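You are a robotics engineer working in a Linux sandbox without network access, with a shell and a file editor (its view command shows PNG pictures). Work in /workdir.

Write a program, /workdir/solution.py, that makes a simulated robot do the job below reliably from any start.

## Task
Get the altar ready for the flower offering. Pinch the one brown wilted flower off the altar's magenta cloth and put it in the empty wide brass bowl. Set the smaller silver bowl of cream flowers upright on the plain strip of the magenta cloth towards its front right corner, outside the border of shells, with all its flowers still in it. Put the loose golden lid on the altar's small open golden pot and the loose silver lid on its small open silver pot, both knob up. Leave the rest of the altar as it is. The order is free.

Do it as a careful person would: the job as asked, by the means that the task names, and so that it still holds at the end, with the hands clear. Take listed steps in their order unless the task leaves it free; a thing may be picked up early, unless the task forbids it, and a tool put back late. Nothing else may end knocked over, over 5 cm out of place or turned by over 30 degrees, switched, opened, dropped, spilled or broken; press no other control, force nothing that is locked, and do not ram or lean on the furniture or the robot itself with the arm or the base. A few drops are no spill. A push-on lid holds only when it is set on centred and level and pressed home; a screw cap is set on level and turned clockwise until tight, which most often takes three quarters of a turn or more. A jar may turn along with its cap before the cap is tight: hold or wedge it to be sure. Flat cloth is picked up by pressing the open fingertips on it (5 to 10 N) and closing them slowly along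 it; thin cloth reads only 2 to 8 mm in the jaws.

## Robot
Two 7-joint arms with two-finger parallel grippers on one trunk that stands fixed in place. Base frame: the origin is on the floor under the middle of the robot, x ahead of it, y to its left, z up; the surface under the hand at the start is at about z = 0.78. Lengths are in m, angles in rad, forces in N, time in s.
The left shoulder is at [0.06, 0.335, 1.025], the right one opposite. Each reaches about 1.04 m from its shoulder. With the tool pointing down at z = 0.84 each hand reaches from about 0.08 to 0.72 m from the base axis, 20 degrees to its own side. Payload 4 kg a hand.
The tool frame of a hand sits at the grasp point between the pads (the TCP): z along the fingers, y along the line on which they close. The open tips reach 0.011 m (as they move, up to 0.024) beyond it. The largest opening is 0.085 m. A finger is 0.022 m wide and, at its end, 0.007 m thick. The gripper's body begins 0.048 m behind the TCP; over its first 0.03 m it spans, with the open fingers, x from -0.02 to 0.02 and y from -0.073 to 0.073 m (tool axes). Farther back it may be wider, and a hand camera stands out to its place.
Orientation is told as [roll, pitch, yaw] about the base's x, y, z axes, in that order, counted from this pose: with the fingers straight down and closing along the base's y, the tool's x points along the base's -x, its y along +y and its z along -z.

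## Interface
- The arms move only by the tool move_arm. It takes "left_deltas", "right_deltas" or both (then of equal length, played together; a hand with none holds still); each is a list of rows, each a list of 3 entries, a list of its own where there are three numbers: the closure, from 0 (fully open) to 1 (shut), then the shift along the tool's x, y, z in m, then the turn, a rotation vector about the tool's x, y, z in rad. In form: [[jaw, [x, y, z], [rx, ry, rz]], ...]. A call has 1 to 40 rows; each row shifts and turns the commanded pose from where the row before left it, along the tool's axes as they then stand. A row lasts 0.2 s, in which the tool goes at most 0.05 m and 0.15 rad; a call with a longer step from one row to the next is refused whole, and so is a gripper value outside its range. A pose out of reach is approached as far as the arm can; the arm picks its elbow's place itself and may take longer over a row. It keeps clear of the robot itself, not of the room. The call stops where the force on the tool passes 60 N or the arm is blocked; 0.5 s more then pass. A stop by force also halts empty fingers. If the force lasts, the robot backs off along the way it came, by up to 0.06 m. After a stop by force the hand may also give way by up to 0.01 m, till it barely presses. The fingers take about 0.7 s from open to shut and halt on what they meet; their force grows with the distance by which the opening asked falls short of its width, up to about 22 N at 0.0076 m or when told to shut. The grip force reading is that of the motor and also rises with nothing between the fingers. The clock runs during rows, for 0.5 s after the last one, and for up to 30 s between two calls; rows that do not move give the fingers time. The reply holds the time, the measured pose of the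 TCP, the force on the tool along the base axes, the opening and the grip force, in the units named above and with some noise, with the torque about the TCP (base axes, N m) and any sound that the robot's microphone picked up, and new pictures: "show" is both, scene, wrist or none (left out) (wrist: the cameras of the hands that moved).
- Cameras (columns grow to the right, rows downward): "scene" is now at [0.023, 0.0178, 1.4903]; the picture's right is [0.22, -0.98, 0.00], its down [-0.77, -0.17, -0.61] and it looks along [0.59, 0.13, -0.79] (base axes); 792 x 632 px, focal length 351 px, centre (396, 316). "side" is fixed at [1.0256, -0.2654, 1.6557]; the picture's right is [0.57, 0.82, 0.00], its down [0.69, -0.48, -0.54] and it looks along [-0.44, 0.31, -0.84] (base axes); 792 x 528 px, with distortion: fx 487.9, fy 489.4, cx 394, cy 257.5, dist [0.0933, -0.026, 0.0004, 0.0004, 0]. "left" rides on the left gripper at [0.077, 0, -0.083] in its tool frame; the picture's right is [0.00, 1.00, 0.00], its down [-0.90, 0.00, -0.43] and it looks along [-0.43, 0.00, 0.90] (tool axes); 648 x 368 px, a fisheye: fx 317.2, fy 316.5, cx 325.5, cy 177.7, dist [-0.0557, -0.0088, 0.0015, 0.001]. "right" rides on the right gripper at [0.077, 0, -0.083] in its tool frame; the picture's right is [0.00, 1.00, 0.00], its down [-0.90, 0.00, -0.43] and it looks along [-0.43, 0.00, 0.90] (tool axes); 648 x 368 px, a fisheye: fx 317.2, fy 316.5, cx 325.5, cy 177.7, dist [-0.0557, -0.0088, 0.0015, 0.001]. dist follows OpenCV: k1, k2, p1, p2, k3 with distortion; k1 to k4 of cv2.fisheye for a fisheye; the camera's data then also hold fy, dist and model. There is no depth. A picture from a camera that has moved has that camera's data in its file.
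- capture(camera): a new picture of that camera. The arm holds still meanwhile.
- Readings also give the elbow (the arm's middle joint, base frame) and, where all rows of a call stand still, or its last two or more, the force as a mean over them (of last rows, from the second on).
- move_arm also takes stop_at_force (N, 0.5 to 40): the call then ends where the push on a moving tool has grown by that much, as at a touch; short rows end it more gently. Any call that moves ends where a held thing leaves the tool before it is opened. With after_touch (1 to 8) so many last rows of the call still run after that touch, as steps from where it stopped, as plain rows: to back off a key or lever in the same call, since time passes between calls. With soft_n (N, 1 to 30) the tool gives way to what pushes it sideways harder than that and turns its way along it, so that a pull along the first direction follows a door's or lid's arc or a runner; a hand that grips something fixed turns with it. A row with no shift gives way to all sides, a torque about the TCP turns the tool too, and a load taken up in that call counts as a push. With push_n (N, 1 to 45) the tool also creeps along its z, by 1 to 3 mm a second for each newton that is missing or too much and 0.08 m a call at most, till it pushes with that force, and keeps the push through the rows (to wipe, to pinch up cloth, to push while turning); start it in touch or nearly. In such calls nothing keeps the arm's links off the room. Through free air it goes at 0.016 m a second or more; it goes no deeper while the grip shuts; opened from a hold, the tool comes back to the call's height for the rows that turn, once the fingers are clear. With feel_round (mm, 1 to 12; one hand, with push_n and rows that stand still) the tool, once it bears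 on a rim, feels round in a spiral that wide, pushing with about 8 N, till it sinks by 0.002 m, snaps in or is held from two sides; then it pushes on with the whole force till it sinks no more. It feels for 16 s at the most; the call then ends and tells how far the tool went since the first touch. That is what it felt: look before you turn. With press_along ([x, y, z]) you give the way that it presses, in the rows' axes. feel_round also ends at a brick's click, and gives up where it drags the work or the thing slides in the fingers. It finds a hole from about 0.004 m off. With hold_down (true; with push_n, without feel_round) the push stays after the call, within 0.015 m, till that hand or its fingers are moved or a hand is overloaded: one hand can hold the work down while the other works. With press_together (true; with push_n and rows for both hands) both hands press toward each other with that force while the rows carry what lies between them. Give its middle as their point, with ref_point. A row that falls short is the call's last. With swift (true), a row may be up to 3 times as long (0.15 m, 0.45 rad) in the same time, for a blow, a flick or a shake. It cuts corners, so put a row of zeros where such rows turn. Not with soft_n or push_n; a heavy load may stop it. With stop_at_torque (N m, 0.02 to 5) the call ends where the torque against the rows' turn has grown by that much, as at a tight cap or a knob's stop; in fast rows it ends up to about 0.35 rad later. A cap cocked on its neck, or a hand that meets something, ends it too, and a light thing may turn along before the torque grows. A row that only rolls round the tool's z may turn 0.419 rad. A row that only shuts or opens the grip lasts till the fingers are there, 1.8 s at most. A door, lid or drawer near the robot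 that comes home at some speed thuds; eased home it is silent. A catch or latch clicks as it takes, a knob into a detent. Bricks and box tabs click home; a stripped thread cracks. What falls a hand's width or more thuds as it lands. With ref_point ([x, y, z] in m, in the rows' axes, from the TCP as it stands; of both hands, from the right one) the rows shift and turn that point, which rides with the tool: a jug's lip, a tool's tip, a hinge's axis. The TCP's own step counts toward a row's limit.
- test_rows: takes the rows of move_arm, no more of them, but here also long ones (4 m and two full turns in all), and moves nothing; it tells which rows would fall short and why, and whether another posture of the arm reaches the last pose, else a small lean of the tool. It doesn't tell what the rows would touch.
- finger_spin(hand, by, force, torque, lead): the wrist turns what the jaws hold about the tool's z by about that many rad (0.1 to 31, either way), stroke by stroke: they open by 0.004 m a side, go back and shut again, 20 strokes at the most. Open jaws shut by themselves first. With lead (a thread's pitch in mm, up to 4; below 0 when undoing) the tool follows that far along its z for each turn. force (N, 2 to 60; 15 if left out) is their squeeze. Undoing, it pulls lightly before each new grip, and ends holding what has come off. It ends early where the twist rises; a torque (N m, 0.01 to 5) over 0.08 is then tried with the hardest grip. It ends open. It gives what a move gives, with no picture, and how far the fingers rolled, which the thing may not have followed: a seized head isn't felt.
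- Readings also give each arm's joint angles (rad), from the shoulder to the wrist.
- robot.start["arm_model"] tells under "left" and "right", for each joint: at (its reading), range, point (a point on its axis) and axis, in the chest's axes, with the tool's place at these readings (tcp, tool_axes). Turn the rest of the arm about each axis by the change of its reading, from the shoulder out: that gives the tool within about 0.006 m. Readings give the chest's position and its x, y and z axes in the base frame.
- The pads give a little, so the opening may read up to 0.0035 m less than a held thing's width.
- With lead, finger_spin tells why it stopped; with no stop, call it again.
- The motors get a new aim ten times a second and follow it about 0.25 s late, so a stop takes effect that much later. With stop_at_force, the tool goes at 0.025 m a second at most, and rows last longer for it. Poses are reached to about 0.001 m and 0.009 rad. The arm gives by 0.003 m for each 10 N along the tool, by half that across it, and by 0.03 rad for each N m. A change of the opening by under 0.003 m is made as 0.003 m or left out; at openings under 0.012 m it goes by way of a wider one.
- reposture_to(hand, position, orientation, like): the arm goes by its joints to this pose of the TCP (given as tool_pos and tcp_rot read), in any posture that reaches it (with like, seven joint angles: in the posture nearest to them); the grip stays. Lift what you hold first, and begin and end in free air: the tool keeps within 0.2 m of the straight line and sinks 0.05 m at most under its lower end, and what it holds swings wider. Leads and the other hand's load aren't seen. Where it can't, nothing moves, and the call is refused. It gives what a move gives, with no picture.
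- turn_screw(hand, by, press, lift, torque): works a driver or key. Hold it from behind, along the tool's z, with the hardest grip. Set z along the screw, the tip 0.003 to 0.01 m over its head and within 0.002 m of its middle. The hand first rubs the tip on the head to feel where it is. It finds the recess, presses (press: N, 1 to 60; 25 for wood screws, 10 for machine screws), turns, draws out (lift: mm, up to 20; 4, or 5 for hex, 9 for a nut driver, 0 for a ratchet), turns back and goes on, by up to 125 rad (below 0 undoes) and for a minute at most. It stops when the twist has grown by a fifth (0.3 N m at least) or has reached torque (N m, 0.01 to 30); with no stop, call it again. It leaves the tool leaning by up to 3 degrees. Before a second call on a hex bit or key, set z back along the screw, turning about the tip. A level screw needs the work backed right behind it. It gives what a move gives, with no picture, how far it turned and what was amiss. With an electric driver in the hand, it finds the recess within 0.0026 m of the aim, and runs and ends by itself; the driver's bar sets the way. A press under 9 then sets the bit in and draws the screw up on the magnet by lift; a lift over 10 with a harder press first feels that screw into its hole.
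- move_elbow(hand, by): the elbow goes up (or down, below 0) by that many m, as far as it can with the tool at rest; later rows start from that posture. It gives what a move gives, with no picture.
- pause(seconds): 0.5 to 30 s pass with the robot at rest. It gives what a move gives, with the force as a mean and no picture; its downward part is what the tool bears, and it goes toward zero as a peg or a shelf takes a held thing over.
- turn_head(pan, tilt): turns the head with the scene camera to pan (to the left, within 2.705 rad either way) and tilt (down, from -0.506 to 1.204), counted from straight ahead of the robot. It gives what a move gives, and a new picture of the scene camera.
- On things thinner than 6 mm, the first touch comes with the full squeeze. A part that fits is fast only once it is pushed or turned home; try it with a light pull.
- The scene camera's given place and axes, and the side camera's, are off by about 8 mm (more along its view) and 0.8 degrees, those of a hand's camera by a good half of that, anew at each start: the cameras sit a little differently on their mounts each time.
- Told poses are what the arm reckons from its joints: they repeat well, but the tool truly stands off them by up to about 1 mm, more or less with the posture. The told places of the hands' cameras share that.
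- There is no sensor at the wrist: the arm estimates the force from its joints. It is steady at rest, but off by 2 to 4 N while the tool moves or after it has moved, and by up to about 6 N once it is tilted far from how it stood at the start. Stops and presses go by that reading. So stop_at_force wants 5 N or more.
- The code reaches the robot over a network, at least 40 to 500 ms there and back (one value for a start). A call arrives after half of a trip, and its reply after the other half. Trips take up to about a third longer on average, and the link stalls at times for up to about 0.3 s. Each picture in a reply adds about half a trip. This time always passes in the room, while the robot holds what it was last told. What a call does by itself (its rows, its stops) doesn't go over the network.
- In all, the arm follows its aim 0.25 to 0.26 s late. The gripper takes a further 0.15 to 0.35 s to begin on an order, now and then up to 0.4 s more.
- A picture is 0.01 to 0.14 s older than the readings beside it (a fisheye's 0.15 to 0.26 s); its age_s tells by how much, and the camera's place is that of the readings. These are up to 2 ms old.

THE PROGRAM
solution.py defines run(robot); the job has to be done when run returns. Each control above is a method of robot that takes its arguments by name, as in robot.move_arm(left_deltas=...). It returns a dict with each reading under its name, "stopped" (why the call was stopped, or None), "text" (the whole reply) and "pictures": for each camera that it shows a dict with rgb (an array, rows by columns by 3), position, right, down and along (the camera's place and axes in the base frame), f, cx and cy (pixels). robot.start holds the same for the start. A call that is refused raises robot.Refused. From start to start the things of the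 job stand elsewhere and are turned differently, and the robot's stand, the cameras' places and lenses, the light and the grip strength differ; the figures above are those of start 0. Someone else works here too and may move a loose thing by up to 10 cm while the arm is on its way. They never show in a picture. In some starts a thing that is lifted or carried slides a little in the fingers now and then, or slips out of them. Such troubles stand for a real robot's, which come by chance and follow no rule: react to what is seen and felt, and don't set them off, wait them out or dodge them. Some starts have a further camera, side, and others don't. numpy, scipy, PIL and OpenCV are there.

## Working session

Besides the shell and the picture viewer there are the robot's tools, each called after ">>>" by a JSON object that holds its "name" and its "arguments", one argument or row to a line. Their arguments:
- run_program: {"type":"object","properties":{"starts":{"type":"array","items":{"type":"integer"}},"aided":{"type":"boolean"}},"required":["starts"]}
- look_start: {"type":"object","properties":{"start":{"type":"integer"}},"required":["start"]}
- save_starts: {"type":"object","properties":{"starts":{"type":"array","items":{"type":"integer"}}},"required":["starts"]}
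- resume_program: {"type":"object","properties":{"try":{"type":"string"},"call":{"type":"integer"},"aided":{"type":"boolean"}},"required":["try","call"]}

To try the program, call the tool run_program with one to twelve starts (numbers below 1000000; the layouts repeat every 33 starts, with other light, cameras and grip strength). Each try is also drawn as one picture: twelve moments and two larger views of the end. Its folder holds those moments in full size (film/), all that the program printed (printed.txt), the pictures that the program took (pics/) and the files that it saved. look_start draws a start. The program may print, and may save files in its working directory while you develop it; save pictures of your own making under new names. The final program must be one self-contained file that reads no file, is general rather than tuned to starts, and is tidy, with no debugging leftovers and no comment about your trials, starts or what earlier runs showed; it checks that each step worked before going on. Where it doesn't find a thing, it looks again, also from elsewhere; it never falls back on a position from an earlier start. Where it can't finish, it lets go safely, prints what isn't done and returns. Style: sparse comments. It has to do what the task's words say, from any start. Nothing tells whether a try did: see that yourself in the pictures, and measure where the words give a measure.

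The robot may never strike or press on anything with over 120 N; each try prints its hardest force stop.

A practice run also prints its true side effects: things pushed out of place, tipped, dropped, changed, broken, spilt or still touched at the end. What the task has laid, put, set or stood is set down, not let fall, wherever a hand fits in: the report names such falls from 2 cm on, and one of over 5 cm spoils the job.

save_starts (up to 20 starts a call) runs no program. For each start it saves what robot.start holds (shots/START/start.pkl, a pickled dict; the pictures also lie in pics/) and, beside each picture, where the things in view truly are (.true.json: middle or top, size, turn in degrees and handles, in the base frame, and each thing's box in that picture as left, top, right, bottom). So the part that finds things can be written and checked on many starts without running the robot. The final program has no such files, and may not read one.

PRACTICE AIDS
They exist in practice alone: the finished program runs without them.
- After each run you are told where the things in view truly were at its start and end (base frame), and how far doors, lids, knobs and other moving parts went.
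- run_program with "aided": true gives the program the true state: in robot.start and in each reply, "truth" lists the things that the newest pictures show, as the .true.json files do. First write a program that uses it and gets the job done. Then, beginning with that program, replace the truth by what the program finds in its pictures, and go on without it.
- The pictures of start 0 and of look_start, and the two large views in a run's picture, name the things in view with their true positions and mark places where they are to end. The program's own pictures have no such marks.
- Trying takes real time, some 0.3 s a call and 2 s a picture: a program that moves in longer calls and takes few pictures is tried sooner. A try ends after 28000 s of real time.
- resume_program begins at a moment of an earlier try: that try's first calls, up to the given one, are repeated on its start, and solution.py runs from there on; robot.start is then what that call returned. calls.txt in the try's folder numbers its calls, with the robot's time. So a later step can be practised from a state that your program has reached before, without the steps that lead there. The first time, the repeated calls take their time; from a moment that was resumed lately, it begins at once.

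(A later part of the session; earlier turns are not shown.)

>>> {"name": "run_program", "arguments": {
  "starts": [231,232,233,234,235,236,237,239,240,241,242,243]
}}

```text
start 231: the program ran to its end; ended at 238 s after 140 calls; force stops 0; side effects: none; picture: runs/039_start231/film.png
truly, at the start (base frame, m): wilted jasmine flower middle [0.72, -0.241, 0.857], turned -90.0 degrees; brass offering bowl middle [0.515, -0.135, 0.802], turned -90.0 degrees; small flower bowl middle [0.62, -0.051, 0.797], turned -90.0 degrees; magenta cloth top [0.765, -0.262, 0.855], turned -92.0 degrees; golden turmeric pot lid middle [0.571, 0.09, 0.792], turned -160.0 degrees; golden turmeric pot middle [0.76, 0.149, 0.868], turned -90.0 degrees; silver kumkum pot lid middle [0.423, 0.247, 0.799], turned 128.0 degrees; silver kumkum pot middle [0.861, 0.171, 0.867], turned -124.0 degrees; white tube rack middle [0.517, -0.425, 0.9], turned -88.0 degrees; shallow white basket middle [0.517, -0.425, 0.953], turned -88.0 degrees; teaspoon middle [0.495, 0.035, 0.787], turned -82.0 degrees; soap paste dish middle [0.51, -0.628, 0.787], turned -90.0 degrees; steel water jug middle [0.55, -0.73, 0.843], turned -90.0 degrees
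truly, at the end (base frame, m): wilted jasmine flower middle [0.513, -0.137, 0.787], turned -4.0 degrees; brass offering bowl middle [0.515, -0.135, 0.802], turned -90.0 degrees; small flower bowl middle [0.765, -0.263, 0.872], turned -71.0 degrees; magenta cloth top [0.765, -0.262, 0.855], turned -92.0 degrees; golden turmeric pot lid middle [0.759, 0.149, 0.89], turned -150.0 degrees; golden turmeric pot middle [0.76, 0.149, 0.868], turned -90.0 degrees; silver kumkum pot lid middle [0.862, 0.171, 0.896], turned 159.0 degrees; silver kumkum pot middle [0.861, 0.171, 0.867], turned -124.0 degrees; white tube rack middle [0.517, -0.425, 0.9], turned -88.0 degrees; shallow white basket middle [0.517, -0.425, 0.953], turned -88.0 degrees; long cotton wick middle [0.536, 0.562, 0.84], turned -150.0 degrees; tamarind paste dish middle [0.51, 0.44, 0.787], turned -90.0 degrees; brass oil lamp middle [0.55, 0.57, 0.815], turned -150.0 degrees; soap paste dish middle [0.51, -0.628, 0.787], turned -90.0 degrees; steel water pot middle [0.636, -0.482, 0.813], turned -90.0 degrees
The altar is ready.

start 232: the program ran to its end; ended at 258 s after 156 calls; force stops 0; side effects: none; picture: runs/039_start232/film.png
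truly, at the start (base frame, m): wilted jasmine flower middle [0.72, -0.241, 0.857], turned -90.0 degrees; brass offering bowl middle [0.515, -0.135, 0.802], turned -90.0 degrees; small flower bowl middle [0.62, -0.051, 0.797], turned -90.0 degrees; magenta cloth top [0.765, -0.263, 0.855], turned -92.0 degrees; golden turmeric pot lid middle [0.347, 0.077, 0.792], turned -101.0 degrees; golden turmeric pot middle [0.742, 0.17, 0.868], turned 68.0 degrees; silver kumkum pot lid middle [0.482, 0.331, 0.799], turned 7.0 degrees; silver kumkum pot middle [0.848, 0.146, 0.867], turned -90.0 degrees; white tube rack middle [0.517, -0.425, 0.9], turned -88.0 degrees; shallow white basket middle [0.517, -0.425, 0.953], turned -88.0 degrees; cowrie shell middle [0.696, -0.173, 0.86], turned 92.0 degrees; cowrie shell middle [0.698, -0.148, 0.859], turned 87.0 degrees; cream jasmine flower middle [0.602, -0.051, 0.808], turned -24.0 degrees; cream jasmine flower middle [0.614, -0.069, 0.808], turned 13.0 degrees; cowrie shell middle [0.699, -0.122, 0.86], turned -93.0 degrees; cowrie shell middle [0.706, -0.193, 0.86], turned -1.0 degrees
truly, at the end (base frame, m): wilted jasmine flower middle [0.515, -0.136, 0.787], turned -4.0 degrees; brass offering bowl middle [0.515, -0.135, 0.802], turned -90.0 degrees; small flower bowl middle [0.764, -0.264, 0.872], turned -70.0 degrees; magenta cloth top [0.765, -0.263, 0.855], turned -92.0 degrees; golden turmeric pot lid middle [0.742, 0.17, 0.89], turned -77.0 degrees; golden turmeric pot middle [0.742, 0.17, 0.868], turned 68.0 degrees; silver kumkum pot lid middle [0.849, 0.147, 0.896], turned -4.0 degrees; silver kumkum pot middle [0.848, 0.146, 0.867], turned -90.0 degrees; white tube rack middle [0.517, -0.425, 0.9],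 turned -88.0 degrees; shallow white basket middle [0.517, -0.425, 0.953], turned -88.0 degrees; tamarind paste dish middle [0.51, 0.44, 0.787], turned -90.0 degrees; long cotton wick middle [0.537, 0.562, 0.84], turned -150.0 degrees; brass oil lamp middle [0.55, 0.57, 0.815], turned -150.0 degrees; soap paste dish middle [0.51, -0.628, 0.787], turned -90.0 degrees; steel water pot middle [0.635, -0.482, 0.813], turned -90.0 degrees
The altar is ready.

start 233: the program ran to its end; ended at 271 s after 147 calls; force stops 0; side effects: none; picture: runs/039_start233/film.png
truly, at the start (base frame, m): wilted jasmine flower middle [0.739, -0.287, 0.857], turned 114.0 degrees; brass offering bowl middle [0.515, -0.185, 0.802], turned -90.0 degrees; small flower bowl middle [0.62, -0.101, 0.797], turned -90.0 degrees; magenta cloth top [0.765, -0.312, 0.855], turned -92.0 degrees; golden turmeric pot lid middle [0.459, 0.106, 0.792], turned -158.0 degrees; golden turmeric pot middle [0.749, 0.114, 0.868], turned -93.0 degrees; silver kumkum pot lid middle [0.415, -0.022, 0.799], turned 65.0 degrees; silver kumkum pot middle [0.848, 0.096, 0.867], turned -90.0 degrees; white tube rack middle [0.517, -0.475, 0.9], turned -88.0 degrees; shallow white basket middle [0.517, -0.475, 0.953], turned -88.0 degrees; oiled cotton wick middle [0.682, 0.21, 0.824], turned -70.0 degrees; teaspoon middle [0.495, -0.015, 0.787], turned -82.0 degrees; cowrie shell middle [0.708, 0.041, 0.86], turned 92.0 degrees; cowrie shell middle [0.696, -0.223, 0.86], turned 92.0 degrees; cowrie shell middle [0.706, 0.018, 0.859], turned 93.0 degrees; cream jasmine flower middle [0.602, -0.101, 0.808], turned -24.0 degrees
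truly, at the end (base frame, m): wilted jasmine flower middle [0.514, -0.186, 0.787], turned -151.0 degrees; brass offering bowl middle [0.515, -0.185, 0.802], turned -90.0 degrees; small flower bowl middle [0.766, -0.315, 0.872], turned -75.0 degrees; magenta cloth top [0.765, -0.312, 0.855], turned -92.0 degrees; golden turmeric pot lid middle [0.748, 0.116, 0.89], turned -145.0 degrees; golden turmeric pot middle [0.749, 0.115, 0.868], turned -92.0 degrees; silver kumkum pot lid middle [0.848, 0.095, 0.896], turned 95.0 degrees; silver kumkum pot middle [0.848, 0.096, 0.867], turned -90.0 degrees; white tube rack middle [0.517, -0.475, 0.9], turned -88.0 degrees; shallow white basket middle [0.517, -0.475, 0.953], turned -88.0 degrees; long cotton wick middle [0.536, 0.512, 0.84], turned -150.0 degrees; tamarind paste dish middle [0.51, 0.39, 0.787], turned -90.0 degrees; brass oil lamp middle [0.55, 0.52, 0.815], turned -150.0 degrees
The altar is ready.

start 234: the program ran to its end; ended at 244 s after 154 calls; force stops 0; side effects: none; picture: runs/039_start234/film.png
truly, at the start (base frame, m): wilted jasmine flower middle [0.704, -0.302, 0.857], turned 154.0 degrees; brass offering bowl middle [0.496, -0.191, 0.802], turned -31.0 degrees; small flower bowl middle [0.62, -0.101, 0.797], turned -90.0 degrees; magenta cloth top [0.765, -0.313, 0.855], turned -92.0 degrees; golden turmeric pot lid middle [0.511, 0.111, 0.792], turned 107.0 degrees; golden turmeric pot middle [0.76, 0.116, 0.868], turned -47.0 degrees; silver kumkum pot lid middle [0.37, 0.162, 0.799], turned 82.0 degrees; silver kumkum pot middle [0.859, 0.117, 0.867], turned 55.0 degrees; white tube rack middle [0.517, -0.475, 0.9], turned -88.0 degrees; shallow white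 basket middle [0.517, -0.475, 0.953], turned -88.0 degrees; teaspoon middle [0.495, -0.015, 0.787], turned -82.0 degrees; cowrie shell middle [0.708, 0.04, 0.86], turned 92.0 degrees; cowrie shell middle [0.706, 0.018, 0.859], turned 93.0 degrees; cowrie shell middle [0.728, 0.046, 0.859], turned 1.0 degrees; cowrie shell middle [0.707, -0.012, 0.86], turned -97.0 degrees; cream jasmine flower middle [0.602, -0.101, 0.808], turned -24.0 degrees
truly, at the end (base frame, m): wilted jasmine flower middle [0.495, -0.191, 0.787], turned 169.0 degrees; brass offering bowl middle [0.496, -0.191, 0.802], turned -31.0 degrees; small flower bowl middle [0.763, -0.314, 0.872], turned -72.0 degrees; magenta cloth top [0.765, -0.313, 0.855], turned -92.0 degrees; golden turmeric pot lid middle [0.759, 0.117, 0.89], turned 116.0 degrees; golden turmeric pot middle [0.76, 0.116, 0.868], turned -47.0 degrees; silver kumkum pot lid middle [0.858, 0.117, 0.896], turned 139.0 degrees; silver kumkum pot middle [0.859, 0.117, 0.867], turned 55.0 degrees; white tube rack middle [0.517, -0.475, 0.9], turned -88.0 degrees; shallow white basket middle [0.517, -0.475, 0.953], turned -88.0 degrees; long cotton wick middle [0.537, 0.512, 0.84], turned -150.0 degrees; tamarind paste dish middle [0.51, 0.39, 0.787], turned -90.0 degrees; brass oil lamp middle [0.55, 0.52, 0.815], turned -150.0 degrees
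The altar is ready.

start 235: the program ran to its end; ended at 229 s after 140 calls; force stops 0; side effects: none; picture: runs/039_start235/film.png
truly, at the start (base frame, m): wilted jasmine flower middle [0.702, -0.304, 0.858], turned 53.0 degrees; brass offering bowl middle [0.515, -0.185, 0.802], turned -90.0 degrees; small flower bowl middle [0.62, -0.101, 0.797], turned -90.0 degrees; magenta cloth top [0.765, -0.313, 0.855], turned -92.0 degrees; golden turmeric pot lid middle [0.582, 0.075, 0.792], turned 165.0 degrees; golden turmeric pot middle [0.71, 0.107, 0.868], turned 30.0 degrees; silver kumkum pot lid middle [0.408, 0.135, 0.799], turned -31.0 degrees; silver kumkum pot middle [0.822, 0.12, 0.867], turned 163.0 degrees; white tube rack middle [0.517, -0.475, 0.9], turned -88.0 degrees; shallow white basket middle [0.517, -0.475, 0.953], turned -88.0 degrees; teaspoon middle [0.495, -0.015, 0.787], turned -82.0 degrees; oiled cotton wick middle [0.682, 0.21, 0.824], turned -70.0 degrees; cowrie shell middle [0.708, 0.04, 0.86], turned 92.0 degrees; tamarind paste dish middle [0.51, 0.39, 0.787], turned -90.0 degrees; oiled cotton wick middle [0.713, 0.207, 0.824], turned -54.0 degrees; camphor lump middle [0.692, 0.254, 0.816], turned -48.0 degrees
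truly, at the end (base frame, m): wilted jasmine flower middle [0.514, -0.185, 0.787], turned 68.0 degrees; brass offering bowl middle [0.515, -0.185, 0.802], turned -90.0 degrees; small flower bowl middle [0.764, -0.313, 0.872], turned -72.0 degrees; magenta cloth top [0.765, -0.313, 0.855], turned -92.0 degrees; golden turmeric pot lid middle [0.709, 0.108, 0.89], turned 174.0 degrees; golden turmeric pot middle [0.71, 0.107, 0.868], turned 30.0 degrees; silver kumkum pot lid middle [0.822, 0.121, 0.896], turned -16.0 degrees; silver kumkum pot middle [0.822, 0.12, 0.867], turned 165.0 degrees; white tube rack middle [0.517, -0.475, 0.9], turned -88.0 degrees; shallow white basket middle [0.517, -0.475, 0.953], turned -88.0 degrees; long cotton wick middle [0.537, 0.512, 0.84], turned -150.0 degrees; tamarind paste dish middle [0.51, 0.39, 0.787], turned -90.0 degrees; brass oil lamp middle [0.55, 0.52, 0.815], turned -150.0 degrees
The altar is ready.

start 236: the program ran to its end; ended at 329 s after 173 calls; force stops 0; side effects: none; picture: runs/039_start236/film.png
truly, at the start (base frame, m): wilted jasmine flower middle [0.77, -0.241, 0.857], turned -90.0 degrees; brass offering bowl middle [0.546, -0.127, 0.802], turned 109.0 degrees; small flower bowl middle [0.67, -0.051, 0.797], turned -90.0 degrees; magenta cloth top [0.815, -0.263, 0.855], turned -92.0 degrees; golden turmeric pot lid middle [0.596, 0.2, 0.792], turned -169.0 degrees; golden turmeric pot middle [0.805, 0.158, 0.868], turned 179.0 degrees; silver kumkum pot lid middle [0.458, 0.336, 0.799], turned -8.0 degrees; silver kumkum pot middle [0.873, 0.153, 0.867], turned 49.0 degrees; white tube rack middle [0.567, -0.425, 0.9], turned -88.0 degrees; shallow white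 basket middle [0.567, -0.425, 0.953], turned -88.0 degrees; soap paste dish middle [0.56, -0.628, 0.787], turned -90.0 degrees; tamarind paste dish middle [0.56, 0.44, 0.787], turned -90.0 degrees; teaspoon middle [0.545, 0.035, 0.787], turned -82.0 degrees; steel water jug middle [0.6, -0.73, 0.843], turned -90.0 degrees
truly, at the end (base frame, m): wilted jasmine flower middle [0.546, -0.129, 0.787], turned -146.0 degrees; brass offering bowl middle [0.546, -0.127, 0.802], turned 109.0 degrees; small flower bowl middle [0.815, -0.264, 0.872], turned -70.0 degrees; magenta cloth top [0.815, -0.263, 0.855], turned -92.0 degrees; golden turmeric pot lid middle [0.807, 0.157, 0.89], turned 149.0 degrees; golden turmeric pot middle [0.807, 0.158, 0.868], turned 179.0 degrees; silver kumkum pot lid middle [0.871, 0.15, 0.896], turned 7.0 degrees; silver kumkum pot middle [0.871, 0.152, 0.867], turned 46.0 degrees; white tube rack middle [0.567, -0.425, 0.9], turned -88.0 degrees; shallow white basket middle [0.567, -0.425, 0.953], turned -88.0 degrees; tamarind paste dish middle [0.56, 0.44, 0.787], turned -90.0 degrees; brass oil lamp middle [0.6, 0.57, 0.815], turned -150.0 degrees
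The altar is ready.

start 237: the program ran to its end; ended at 261 s after 146 calls; force stops 0; side effects: none; picture: runs/039_start237/film.png
truly, at the start (base frame, m): wilted jasmine flower middle [0.72, -0.241, 0.857], turned -90.0 degrees; brass offering bowl middle [0.515, -0.135, 0.802], turned -90.0 degrees; small flower bowl middle [0.62, -0.051, 0.797], turned -90.0 degrees; magenta cloth top [0.765, -0.262, 0.855], turned -92.0 degrees; golden turmeric pot lid middle [0.398, 0.159, 0.792], turned -122.0 degrees; golden turmeric pot middle [0.721, 0.169, 0.868], turned -75.0 degrees; silver kumkum pot lid middle [0.405, 0.326, 0.799], turned -98.0 degrees; silver kumkum pot middle [0.831, 0.161, 0.867], turned 5.0 degrees; white tube rack middle [0.517, -0.425, 0.9], turned -88.0 degrees; shallow white basket middle [0.517, -0.425, 0.953], turned -88.0 degrees; cowrie shell middle [0.696, -0.173, 0.86], turned 92.0 degrees; cowrie shell middle [0.706, -0.193, 0.86], turned -1.0 degrees; cowrie shell middle [0.698, -0.148, 0.859], turned 87.0 degrees; cowrie shell middle [0.699, -0.122, 0.86], turned -93.0 degrees; cowrie shell middle [0.731, -0.193, 0.859], turned 177.0 degrees; cowrie shell middle [0.702, -0.097, 0.86], turned 86.0 degrees
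truly, at the end (base frame, m): wilted jasmine flower middle [0.477, -0.222, 0.787], turned -62.0 degrees; brass offering bowl middle [0.479, -0.223, 0.802], turned -88.0 degrees; small flower bowl middle [0.765, -0.264, 0.872], turned -70.0 degrees; magenta cloth top [0.765, -0.262, 0.855], turned -92.0 degrees; golden turmeric pot lid middle [0.719, 0.169, 0.89], turned -108.0 degrees; golden turmeric pot middle [0.721, 0.169, 0.868], turned -74.0 degrees; silver kumkum pot lid middle [0.831, 0.161, 0.896], turned -71.0 degrees; silver kumkum pot middle [0.831, 0.161, 0.867], turned 5.0 degrees; white tube rack middle [0.517, -0.425, 0.9], turned -88.0 degrees; shallow white basket middle [0.517, -0.425, 0.953], turned -88.0 degrees; long cotton wick middle [0.536, 0.562, 0.84], turned -150.0 degrees; tamarind paste dish middle [0.51, 0.44, 0.787], turned -90.0 degrees; brass oil lamp middle [0.55, 0.57, 0.815], turned -150.0 degrees; soap paste dish middle [0.51, -0.628, 0.787], turned -90.0 degrees; steel water pot middle [0.636, -0.482, 0.813], turned -90.0 degrees
The altar is ready.

start 239: the program ran to its end; ended at 268 s after 159 calls; force stops 0; side effects: none; picture: runs/039_start239/film.png
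truly, at the start (base frame, m): wilted jasmine flower middle [0.708, -0.244, 0.857], turned -18.0 degrees; brass offering bowl middle [0.5, -0.12, 0.802], turned 179.0 degrees; small flower bowl middle [0.62, -0.051, 0.797], turned -90.0 degrees; magenta cloth top [0.765, -0.263, 0.855], turned -92.0 degrees; golden turmeric pot lid middle [0.427, 0.094, 0.792], turned -40.0 degrees; golden turmeric pot middle [0.724, 0.172, 0.868], turned 48.0 degrees; silver kumkum pot lid middle [0.438, 0.165, 0.799], turned 89.0 degrees; silver kumkum pot middle [0.848, 0.146, 0.867], turned -90.0 degrees; white tube rack middle [0.517, -0.425, 0.9], turned -88.0 degrees; shallow white basket middle [0.517, -0.425, 0.953], turned -88.0 degrees; teaspoon middle [0.495, 0.035, 0.787], turned -82.0 degrees; cowrie shell middle [0.708, 0.09, 0.86], turned 92.0 degrees; cowrie shell middle [0.706, 0.068, 0.859], turned 93.0 degrees; cowrie shell middle [0.707, 0.038, 0.86], turned -97.0 degrees; cowrie shell middle [0.728, 0.096, 0.859], turned 1.0 degrees; cowrie shell middle [0.705, 0.009, 0.86], turned 101.0 degrees
truly, at the end (base frame, m): wilted jasmine flower middle [0.459, -0.2, 0.787], turned 63.0 degrees; brass offering bowl middle [0.46, -0.2, 0.802], turned -178.0 degrees; small flower bowl middle [0.763, -0.262, 0.872], turned -70.0 degrees; magenta cloth top [0.765, -0.263, 0.855], turned -92.0 degrees; golden turmeric pot lid middle [0.724, 0.172, 0.89], turned -21.0 degrees; golden turmeric pot middle [0.724, 0.172, 0.868], turned 48.0 degrees; silver kumkum pot lid middle [0.848, 0.146, 0.896], turned 100.0 degrees; silver kumkum pot middle [0.848, 0.146, 0.867], turned -90.0 degrees; white tube rack middle [0.517, -0.425, 0.9], turned -88.0 degrees; shallow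 white basket middle [0.517, -0.425, 0.953], turned -88.0 degrees; tamarind paste dish middle [0.51, 0.44, 0.787], turned -90.0 degrees; long cotton wick middle [0.537, 0.562, 0.84], turned -150.0 degrees; brass oil lamp middle [0.55, 0.57, 0.815], turned -150.0 degrees; soap paste dish middle [0.51, -0.628, 0.787], turned -90.0 degrees; steel water pot middle [0.635, -0.482, 0.813], turned -90.0 degrees
truly, parts that move: alcove light switch rocker turns from -7 (shut) to 7 (open) degrees: 7 at the start, 7 to 7 on the way, 7 at the end
The altar is ready.

start 240: the program ran to its end; ended at 276 s after 150 calls; force stops 0; side effects: none; picture: runs/039_start240/film.png
truly, at the start (base frame, m): wilted jasmine flower middle [0.717, -0.179, 0.857], turned -105.0 degrees; brass offering bowl middle [0.515, -0.085, 0.802], turned -90.0 degrees; small flower bowl middle [0.62, -0.001, 0.797], turned -90.0 degrees; magenta cloth top [0.765, -0.212, 0.855], turned -92.0 degrees; golden turmeric pot lid middle [0.38, 0.238, 0.792], turned -118.0 degrees; golden turmeric pot middle [0.744, 0.207, 0.868], turned 22.0 degrees; silver kumkum pot lid middle [0.499, 0.322, 0.799], turned -173.0 degrees; silver kumkum pot middle [0.842, 0.222, 0.867], turned 162.0 degrees; white tube rack middle [0.517, -0.375, 0.9], turned -88.0 degrees; shallow white basket middle [0.517, -0.375, 0.953], turned -88.0 degrees; soap paste dish middle [0.51, -0.578, 0.787], turned -90.0 degrees; steel water jug middle [0.55, -0.68, 0.843], turned -90.0 degrees; oiled cotton wick middle [0.682, 0.31, 0.824], turned -70.0 degrees; oiled cotton wick middle [0.713, 0.307, 0.824], turned -54.0 degrees; camphor lump middle [0.692, 0.354, 0.816], turned -48.0 degrees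; cowrie shell middle [0.708, 0.141, 0.86], turned 92.0 degrees
truly, at the end (base frame, m): wilted jasmine flower middle [0.514, -0.086, 0.787], turned 10.0 degrees; brass offering bowl middle [0.515, -0.085, 0.802], turned -90.0 degrees; small flower bowl middle [0.765, -0.217, 0.872], turned -63.0 degrees; magenta cloth top [0.765, -0.212, 0.855], turned -92.0 degrees; golden turmeric pot lid middle [0.743, 0.206, 0.89], turned -74.0 degrees; golden turmeric pot middle [0.744, 0.207, 0.868], turned 22.0 degrees; silver kumkum pot lid middle [0.842, 0.222, 0.896], turned -178.0 degrees; silver kumkum pot middle [0.842, 0.222, 0.867], turned 162.0 degrees; white tube rack middle [0.517, -0.375, 0.9], turned -88.0 degrees; shallow white basket middle [0.517, -0.375, 0.953], turned -88.0 degrees; tamarind paste dish middle [0.51, 0.49, 0.787], turned -90.0 degrees; long cotton wick middle [0.536, 0.612, 0.84], turned -150.0 degrees; soap paste dish middle [0.51, -0.578, 0.787], turned -90.0 degrees; brass oil lamp middle [0.55, 0.62, 0.815], turned -150.0 degrees; steel water jug middle [0.55, -0.68, 0.843], turned -90.0 degrees; steel water pot middle [0.636, -0.432, 0.813], turned -90.0 degrees
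The altar is ready.

start 241: the program ran to its end; ended at 258 s after 150 calls; force stops 0; side effects: none; picture: runs/039_start241/film.png
truly, at the start (base frame, m): wilted jasmine flower middle [0.725, -0.256, 0.857], turned -42.0 degrees; brass offering bowl middle [0.515, -0.135, 0.802], turned -90.0 degrees; small flower bowl middle [0.62, -0.051, 0.797], turned -90.0 degrees; magenta cloth top [0.765, -0.263, 0.855], turned -92.0 degrees; golden turmeric pot lid middle [0.362, 0.026, 0.792], turned 152.0 degrees; golden turmeric pot middle [0.748, 0.16, 0.868], turned 145.0 degrees; silver kumkum pot lid middle [0.402, 0.307, 0.799], turned 129.0 degrees; silver kumkum pot middle [0.816, 0.144, 0.867], turned 6.0 degrees; white tube rack middle [0.517, -0.425, 0.9], turned -88.0 degrees; shallow white basket middle [0.517, -0.425, 0.953], turned -88.0 degrees; teaspoon middle [0.495, 0.035, 0.787], turned -82.0 degrees; cowrie shell middle [0.708, 0.09, 0.86], turned 92.0 degrees; cowrie shell middle [0.706, 0.068, 0.859], turned 93.0 degrees; oiled cotton wick middle [0.682, 0.26, 0.824], turned -70.0 degrees; cowrie shell middle [0.707, 0.038, 0.86], turned -97.0 degrees; cowrie shell middle [0.728, 0.096, 0.859], turned 1.0 degrees
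truly, at the end (base frame, m): wilted jasmine flower middle [0.514, -0.136, 0.787], turned -24.0 degrees; brass offering bowl middle [0.515, -0.135, 0.802], turned -90.0 degrees; small flower bowl middle [0.763, -0.263, 0.872], turned -70.0 degrees; magenta cloth top [0.765, -0.263, 0.855], turned -92.0 degrees; golden turmeric pot lid middle [0.748, 0.16, 0.89], turned -175.0 degrees; golden turmeric pot middle [0.748, 0.16, 0.868], turned 145.0 degrees; silver kumkum pot lid middle [0.816, 0.144, 0.896], turned 159.0 degrees; silver kumkum pot middle [0.816, 0.144, 0.867], turned 6.0 degrees; white tube rack middle [0.517, -0.425, 0.9], turned -88.0 degrees; shallow white basket middle [0.517, -0.425, 0.953], turned -88.0 degrees; long cotton wick middle [0.537, 0.562, 0.84], turned -150.0 degrees; tamarind paste dish middle [0.51, 0.44, 0.787], turned -90.0 degrees; brass oil lamp middle [0.55, 0.57, 0.815], turned -150.0 degrees; soap paste dish middle [0.51, -0.628, 0.787], turned -90.0 degrees; steel water pot middle [0.635, -0.482, 0.813], turned -90.0 degrees
The altar is ready.

start 242: the program ran to its end; ended at 559 s after 296 calls; force stops 0; side effects: none; picture: runs/039_start242/film.png
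truly, at the start (base frame, m): wilted jasmine flower middle [0.72, -0.191, 0.857], turned -90.0 degrees; brass offering bowl middle [0.515, -0.085, 0.802], turned -90.0 degrees; small flower bowl middle [0.62, -0.001, 0.797], turned -90.0 degrees; magenta cloth top [0.765, -0.213, 0.855], turned -92.0 degrees; golden turmeric pot lid middle [0.481, 0.287, 0.792], turned 93.0 degrees; golden turmeric pot middle [0.744, 0.205, 0.868], turned 141.0 degrees; silver kumkum pot lid middle [0.359, 0.357, 0.799], turned -164.0 degrees; silver kumkum pot middle [0.828, 0.223, 0.867], turned -15.0 degrees; white tube rack middle [0.517, -0.375, 0.9], turned -88.0 degrees; shallow white basket middle [0.517, -0.375, 0.953], turned -88.0 degrees; soap paste dish middle [0.51, -0.578, 0.787], turned -90.0 degrees; steel water jug middle [0.55, -0.68, 0.843], turned -90.0 degrees; teaspoon middle [0.495, 0.085, 0.787], turned -82.0 degrees; alcove light switch rocker middle [0.69, -0.619, 1.263], turned to 7.0 degrees (shut -7.0, open 7.0); cowrie shell middle [0.708, 0.14, 0.86], turned 92.0 degrees; cowrie shell middle [0.706, 0.118, 0.859], turned 93.0 degrees
truly, at the end (base frame, m): wilted jasmine flower middle [0.514, -0.086, 0.787], turned -4.0 degrees; brass offering bowl middle [0.515, -0.085, 0.802], turned -90.0 degrees; small flower bowl middle [0.764, -0.214, 0.872], turned -65.0 degrees; magenta cloth top [0.765, -0.213, 0.855], turned -92.0 degrees; golden turmeric pot lid middle [0.742, 0.203, 0.89], turned 106.0 degrees; golden turmeric pot middle [0.743, 0.204, 0.868], turned 147.0 degrees; silver kumkum pot lid middle [0.828, 0.223, 0.896], turned -118.0 degrees; silver kumkum pot middle [0.828, 0.223, 0.867], turned -15.0 degrees; white tube rack middle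 [0.517, -0.375, 0.9], turned -88.0 degrees; shallow white basket middle [0.517, -0.375, 0.953], turned -88.0 degrees; tamarind paste dish middle [0.51, 0.49, 0.787], turned -90.0 degrees; long cotton wick middle [0.537, 0.612, 0.84], turned -150.0 degrees; soap paste dish middle [0.51, -0.578, 0.787], turned -90.0 degrees; alcove light switch rocker middle [0.69, -0.619, 1.263], turned to 7.0 degrees (shut -7.0, open 7.0); brass oil lamp middle [0.55, 0.62, 0.815], turned -150.0 degrees; steel water pot middle [0.635, -0.432, 0.813], turned -90.0 degrees
truly, parts that move: alcove light switch rocker turns from -7 (shut) to 7 (open) degrees: 7 at the start, 7 to 7 on the way, 7 at the end
the golden lid slipped out of the fingers
the golden lid is not where it was
the golden lid is not where it was
The altar is ready.

start 243: the program ran to its end; ended at 320 s after 155 calls; force stops 0; side effects: none; picture: runs/039_start243/film.png
truly, at the start (base frame, m): wilted jasmine flower middle [0.707, -0.206, 0.857], turned 132.0 degrees; brass offering bowl middle [0.515, -0.085, 0.802], turned -90.0 degrees; small flower bowl middle [0.62, -0.001, 0.797], turned -90.0 degrees; magenta cloth top [0.765, -0.213, 0.855], turned -92.0 degrees; golden turmeric pot lid middle [0.35, 0.088, 0.792], turned 43.0 degrees; golden turmeric pot middle [0.76, 0.199, 0.868], turned -90.0 degrees; silver kumkum pot lid middle [0.41, 0.331, 0.799], turned 3.0 degrees; silver kumkum pot middle [0.837, 0.218, 0.867], turned 56.0 degrees; cowrie shell middle [0.708, 0.14, 0.86], turned 92.0 degrees; cowrie shell middle [0.706, 0.118, 0.859], turned 93.0 degrees; oiled cotton wick middle [0.682, 0.31, 0.824], turned -70.0 degrees; teaspoon middle [0.495,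 0.085, 0.787], turned -82.0 degrees; cowrie shell middle [0.728, 0.146, 0.859], turned 1.0 degrees; white tube rack middle [0.517, -0.375, 0.9], turned -88.0 degrees; cowrie shell middle [0.707, 0.088, 0.86], turned -97.0 degrees; cowrie shell middle [0.705, 0.059, 0.86], turned 101.0 degrees
truly, at the end (base frame, m): wilted jasmine flower middle [0.516, -0.085, 0.787], turned 148.0 degrees; brass offering bowl middle [0.515, -0.085, 0.802], turned -90.0 degrees; small flower bowl middle [0.764, -0.214, 0.872], turned -72.0 degrees; magenta cloth top [0.765, -0.213, 0.855], turned -92.0 degrees; golden turmeric pot lid middle [0.758, 0.199, 0.89], turned 71.0 degrees; golden turmeric pot middle [0.76, 0.198, 0.868], turned -90.0 degrees; silver kumkum pot lid middle [0.837, 0.218, 0.896], turned 23.0 degrees; silver kumkum pot middle [0.837, 0.218, 0.867], turned 56.0 degrees; white tube rack middle [0.517, -0.375, 0.9], turned -88.0 degrees; shallow white basket middle [0.517, -0.375, 0.953], turned -88.0 degrees; tamarind paste dish middle [0.51, 0.49, 0.787], turned -90.0 degrees; long cotton wick middle [0.537, 0.612, 0.84], turned -150.0 degrees; soap paste dish middle [0.51, -0.578, 0.787], turned -90.0 degrees; brass oil lamp middle [0.55, 0.62, 0.815], turned -150.0 degrees; steel water jug middle [0.55, -0.68, 0.843], turned -90.0 degrees; steel water pot middle [0.635, -0.432, 0.813], turned -90.0 degrees
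The altar is ready.
```

```bash
cd /workdir && python3 - <<'E'
import glob, numpy as np, cv2
from PIL import Image
tiles=[]
for s in [231,232,233,234,235,236,237,239,240,241,242,243]:
    for h in ('right','left'):
        fs=sorted(glob.glob(f'runs/039_start{s}/pics/*_{h}.png'))
        im=np.array(Image.open(fs[-1]).convert('RGB'))[:300,165:485].copy() if fs else np.zeros((300,320,3),np.uint8)
        cv2.putText(im,f'{s} {fs[-1].split("/")[-1][:3] if fs else ""}',(4,18),0,0.6,(0,255,0),2)
        tiles.append(im)
Image.fromarray(np.vstack([np.hstack(tiles[i:i+6]) for i in range(0,24,6)])).save('dev/bz.png')
E
cmp solution.py dev/sol_039.py && echo same; grep -n "open(\|pickle\|truth\|imwrite\|\.save" solution.py; grep -n "#" solution.py; python3 -m pyflakes solution.py 2>&1 | head; wc -l solution.py
```

```text
same
26:# Places for a hand's camera, from the middle of the altar's front edge: x, y, height and the hand's tilt.
35:# The same from a thing's last known place: from above it, and aslant from all sides and under the cloth's hem.
40:# Round things: the rim's radius and height, the whole height, the innermost clear circle, and the rise towards it.
51:# The ranges of red and yellow tint inside a thing's rim.
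71:# How far a lid's axis is from upright when it rests on its rim and its knob.
110:# ---------------------------------------------------------------- pictures
231:# ---------------------------------------------------------------- finding things
508:# ---------------------------------------------------------------- arms
564:# What a hand carries: its name, its foot in the tool's axes, and the pose in which it was taken up.
692:# ---------------------------------------------------------------- the job
716:    # ---- getting about
826:    # ---- looking
980:    # ---- handling
1025:        # The jaws make no small steps, so each slightly tighter pinch starts from a wider opening.
1255:    # ---- the whole
python3.13: No module named pyflakes
1315 solution.py
```

View /workdir/dev/bz.png

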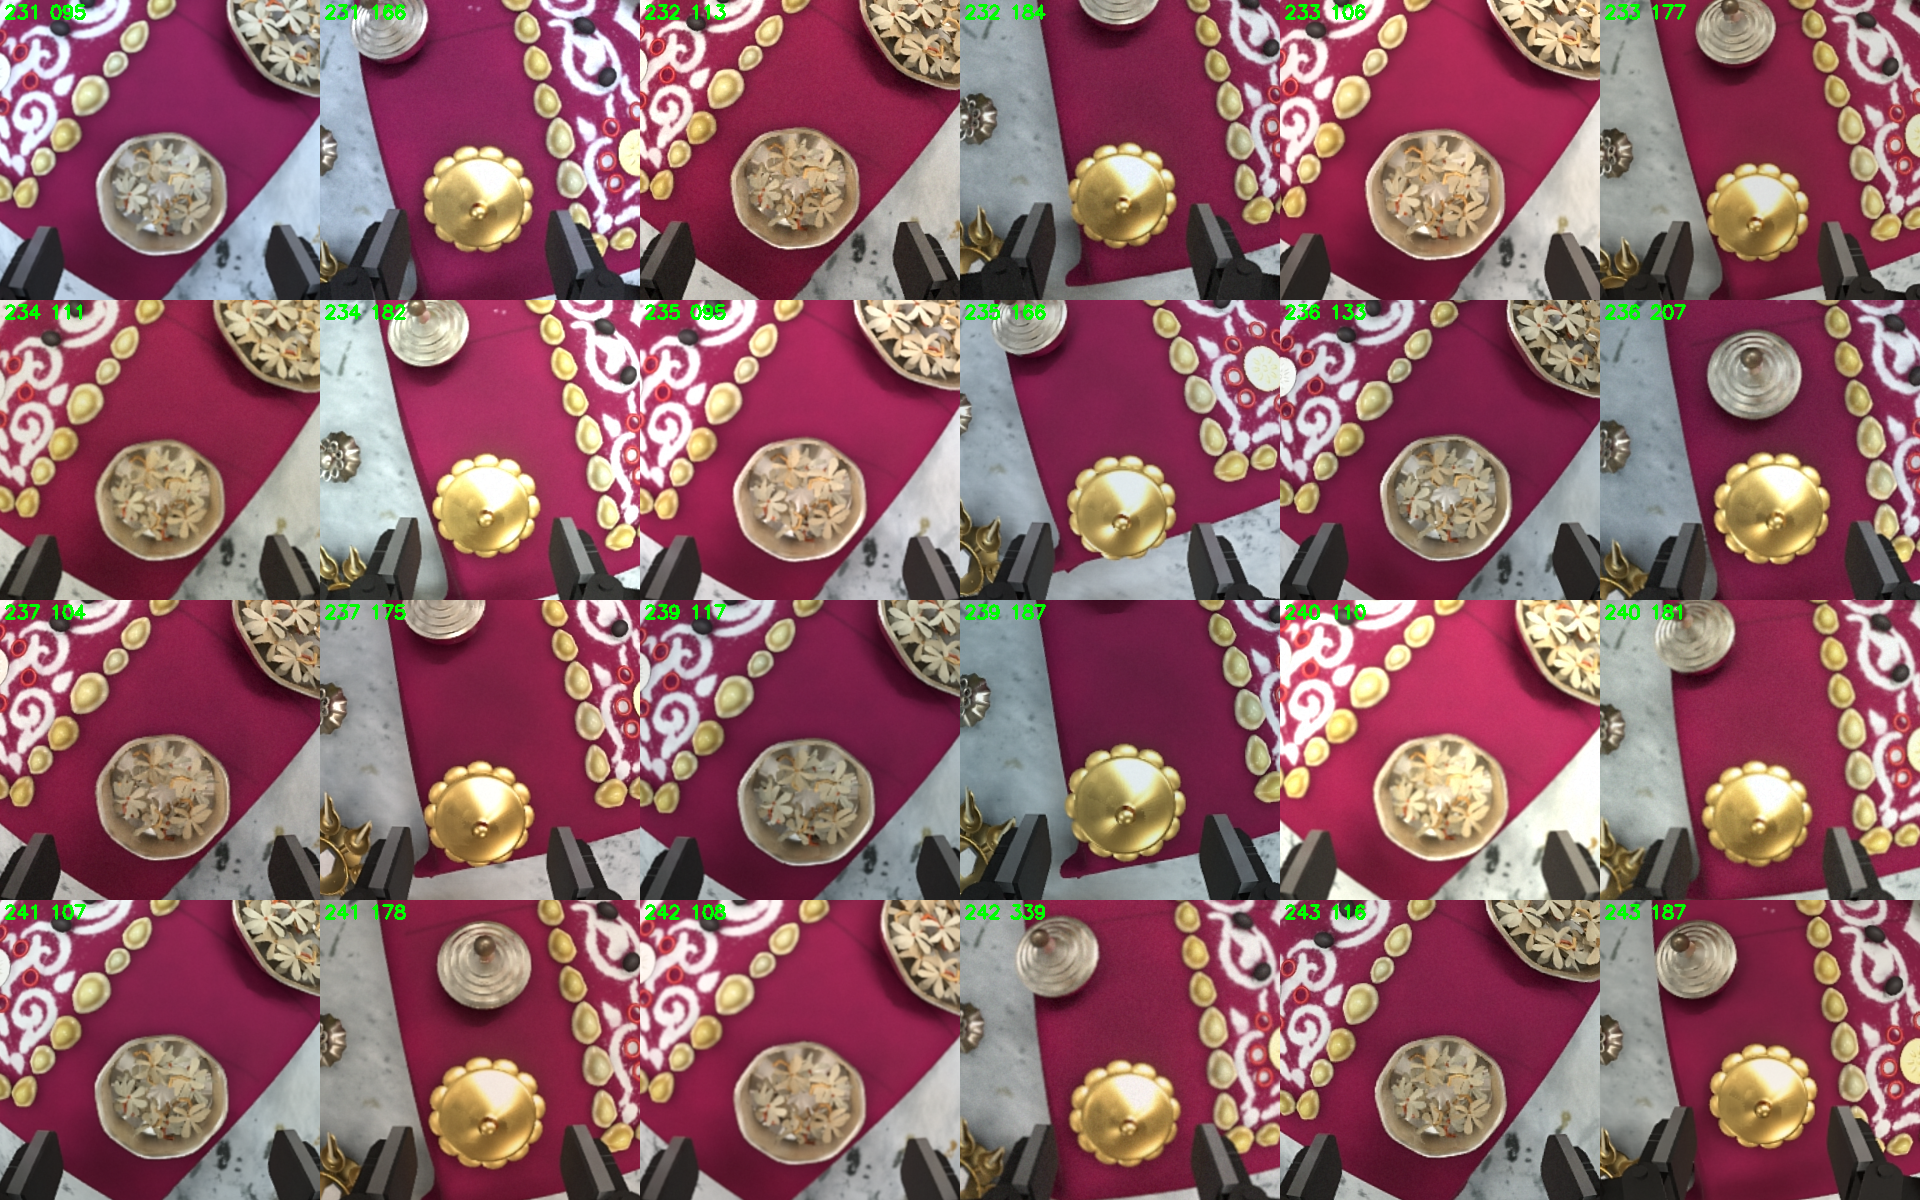

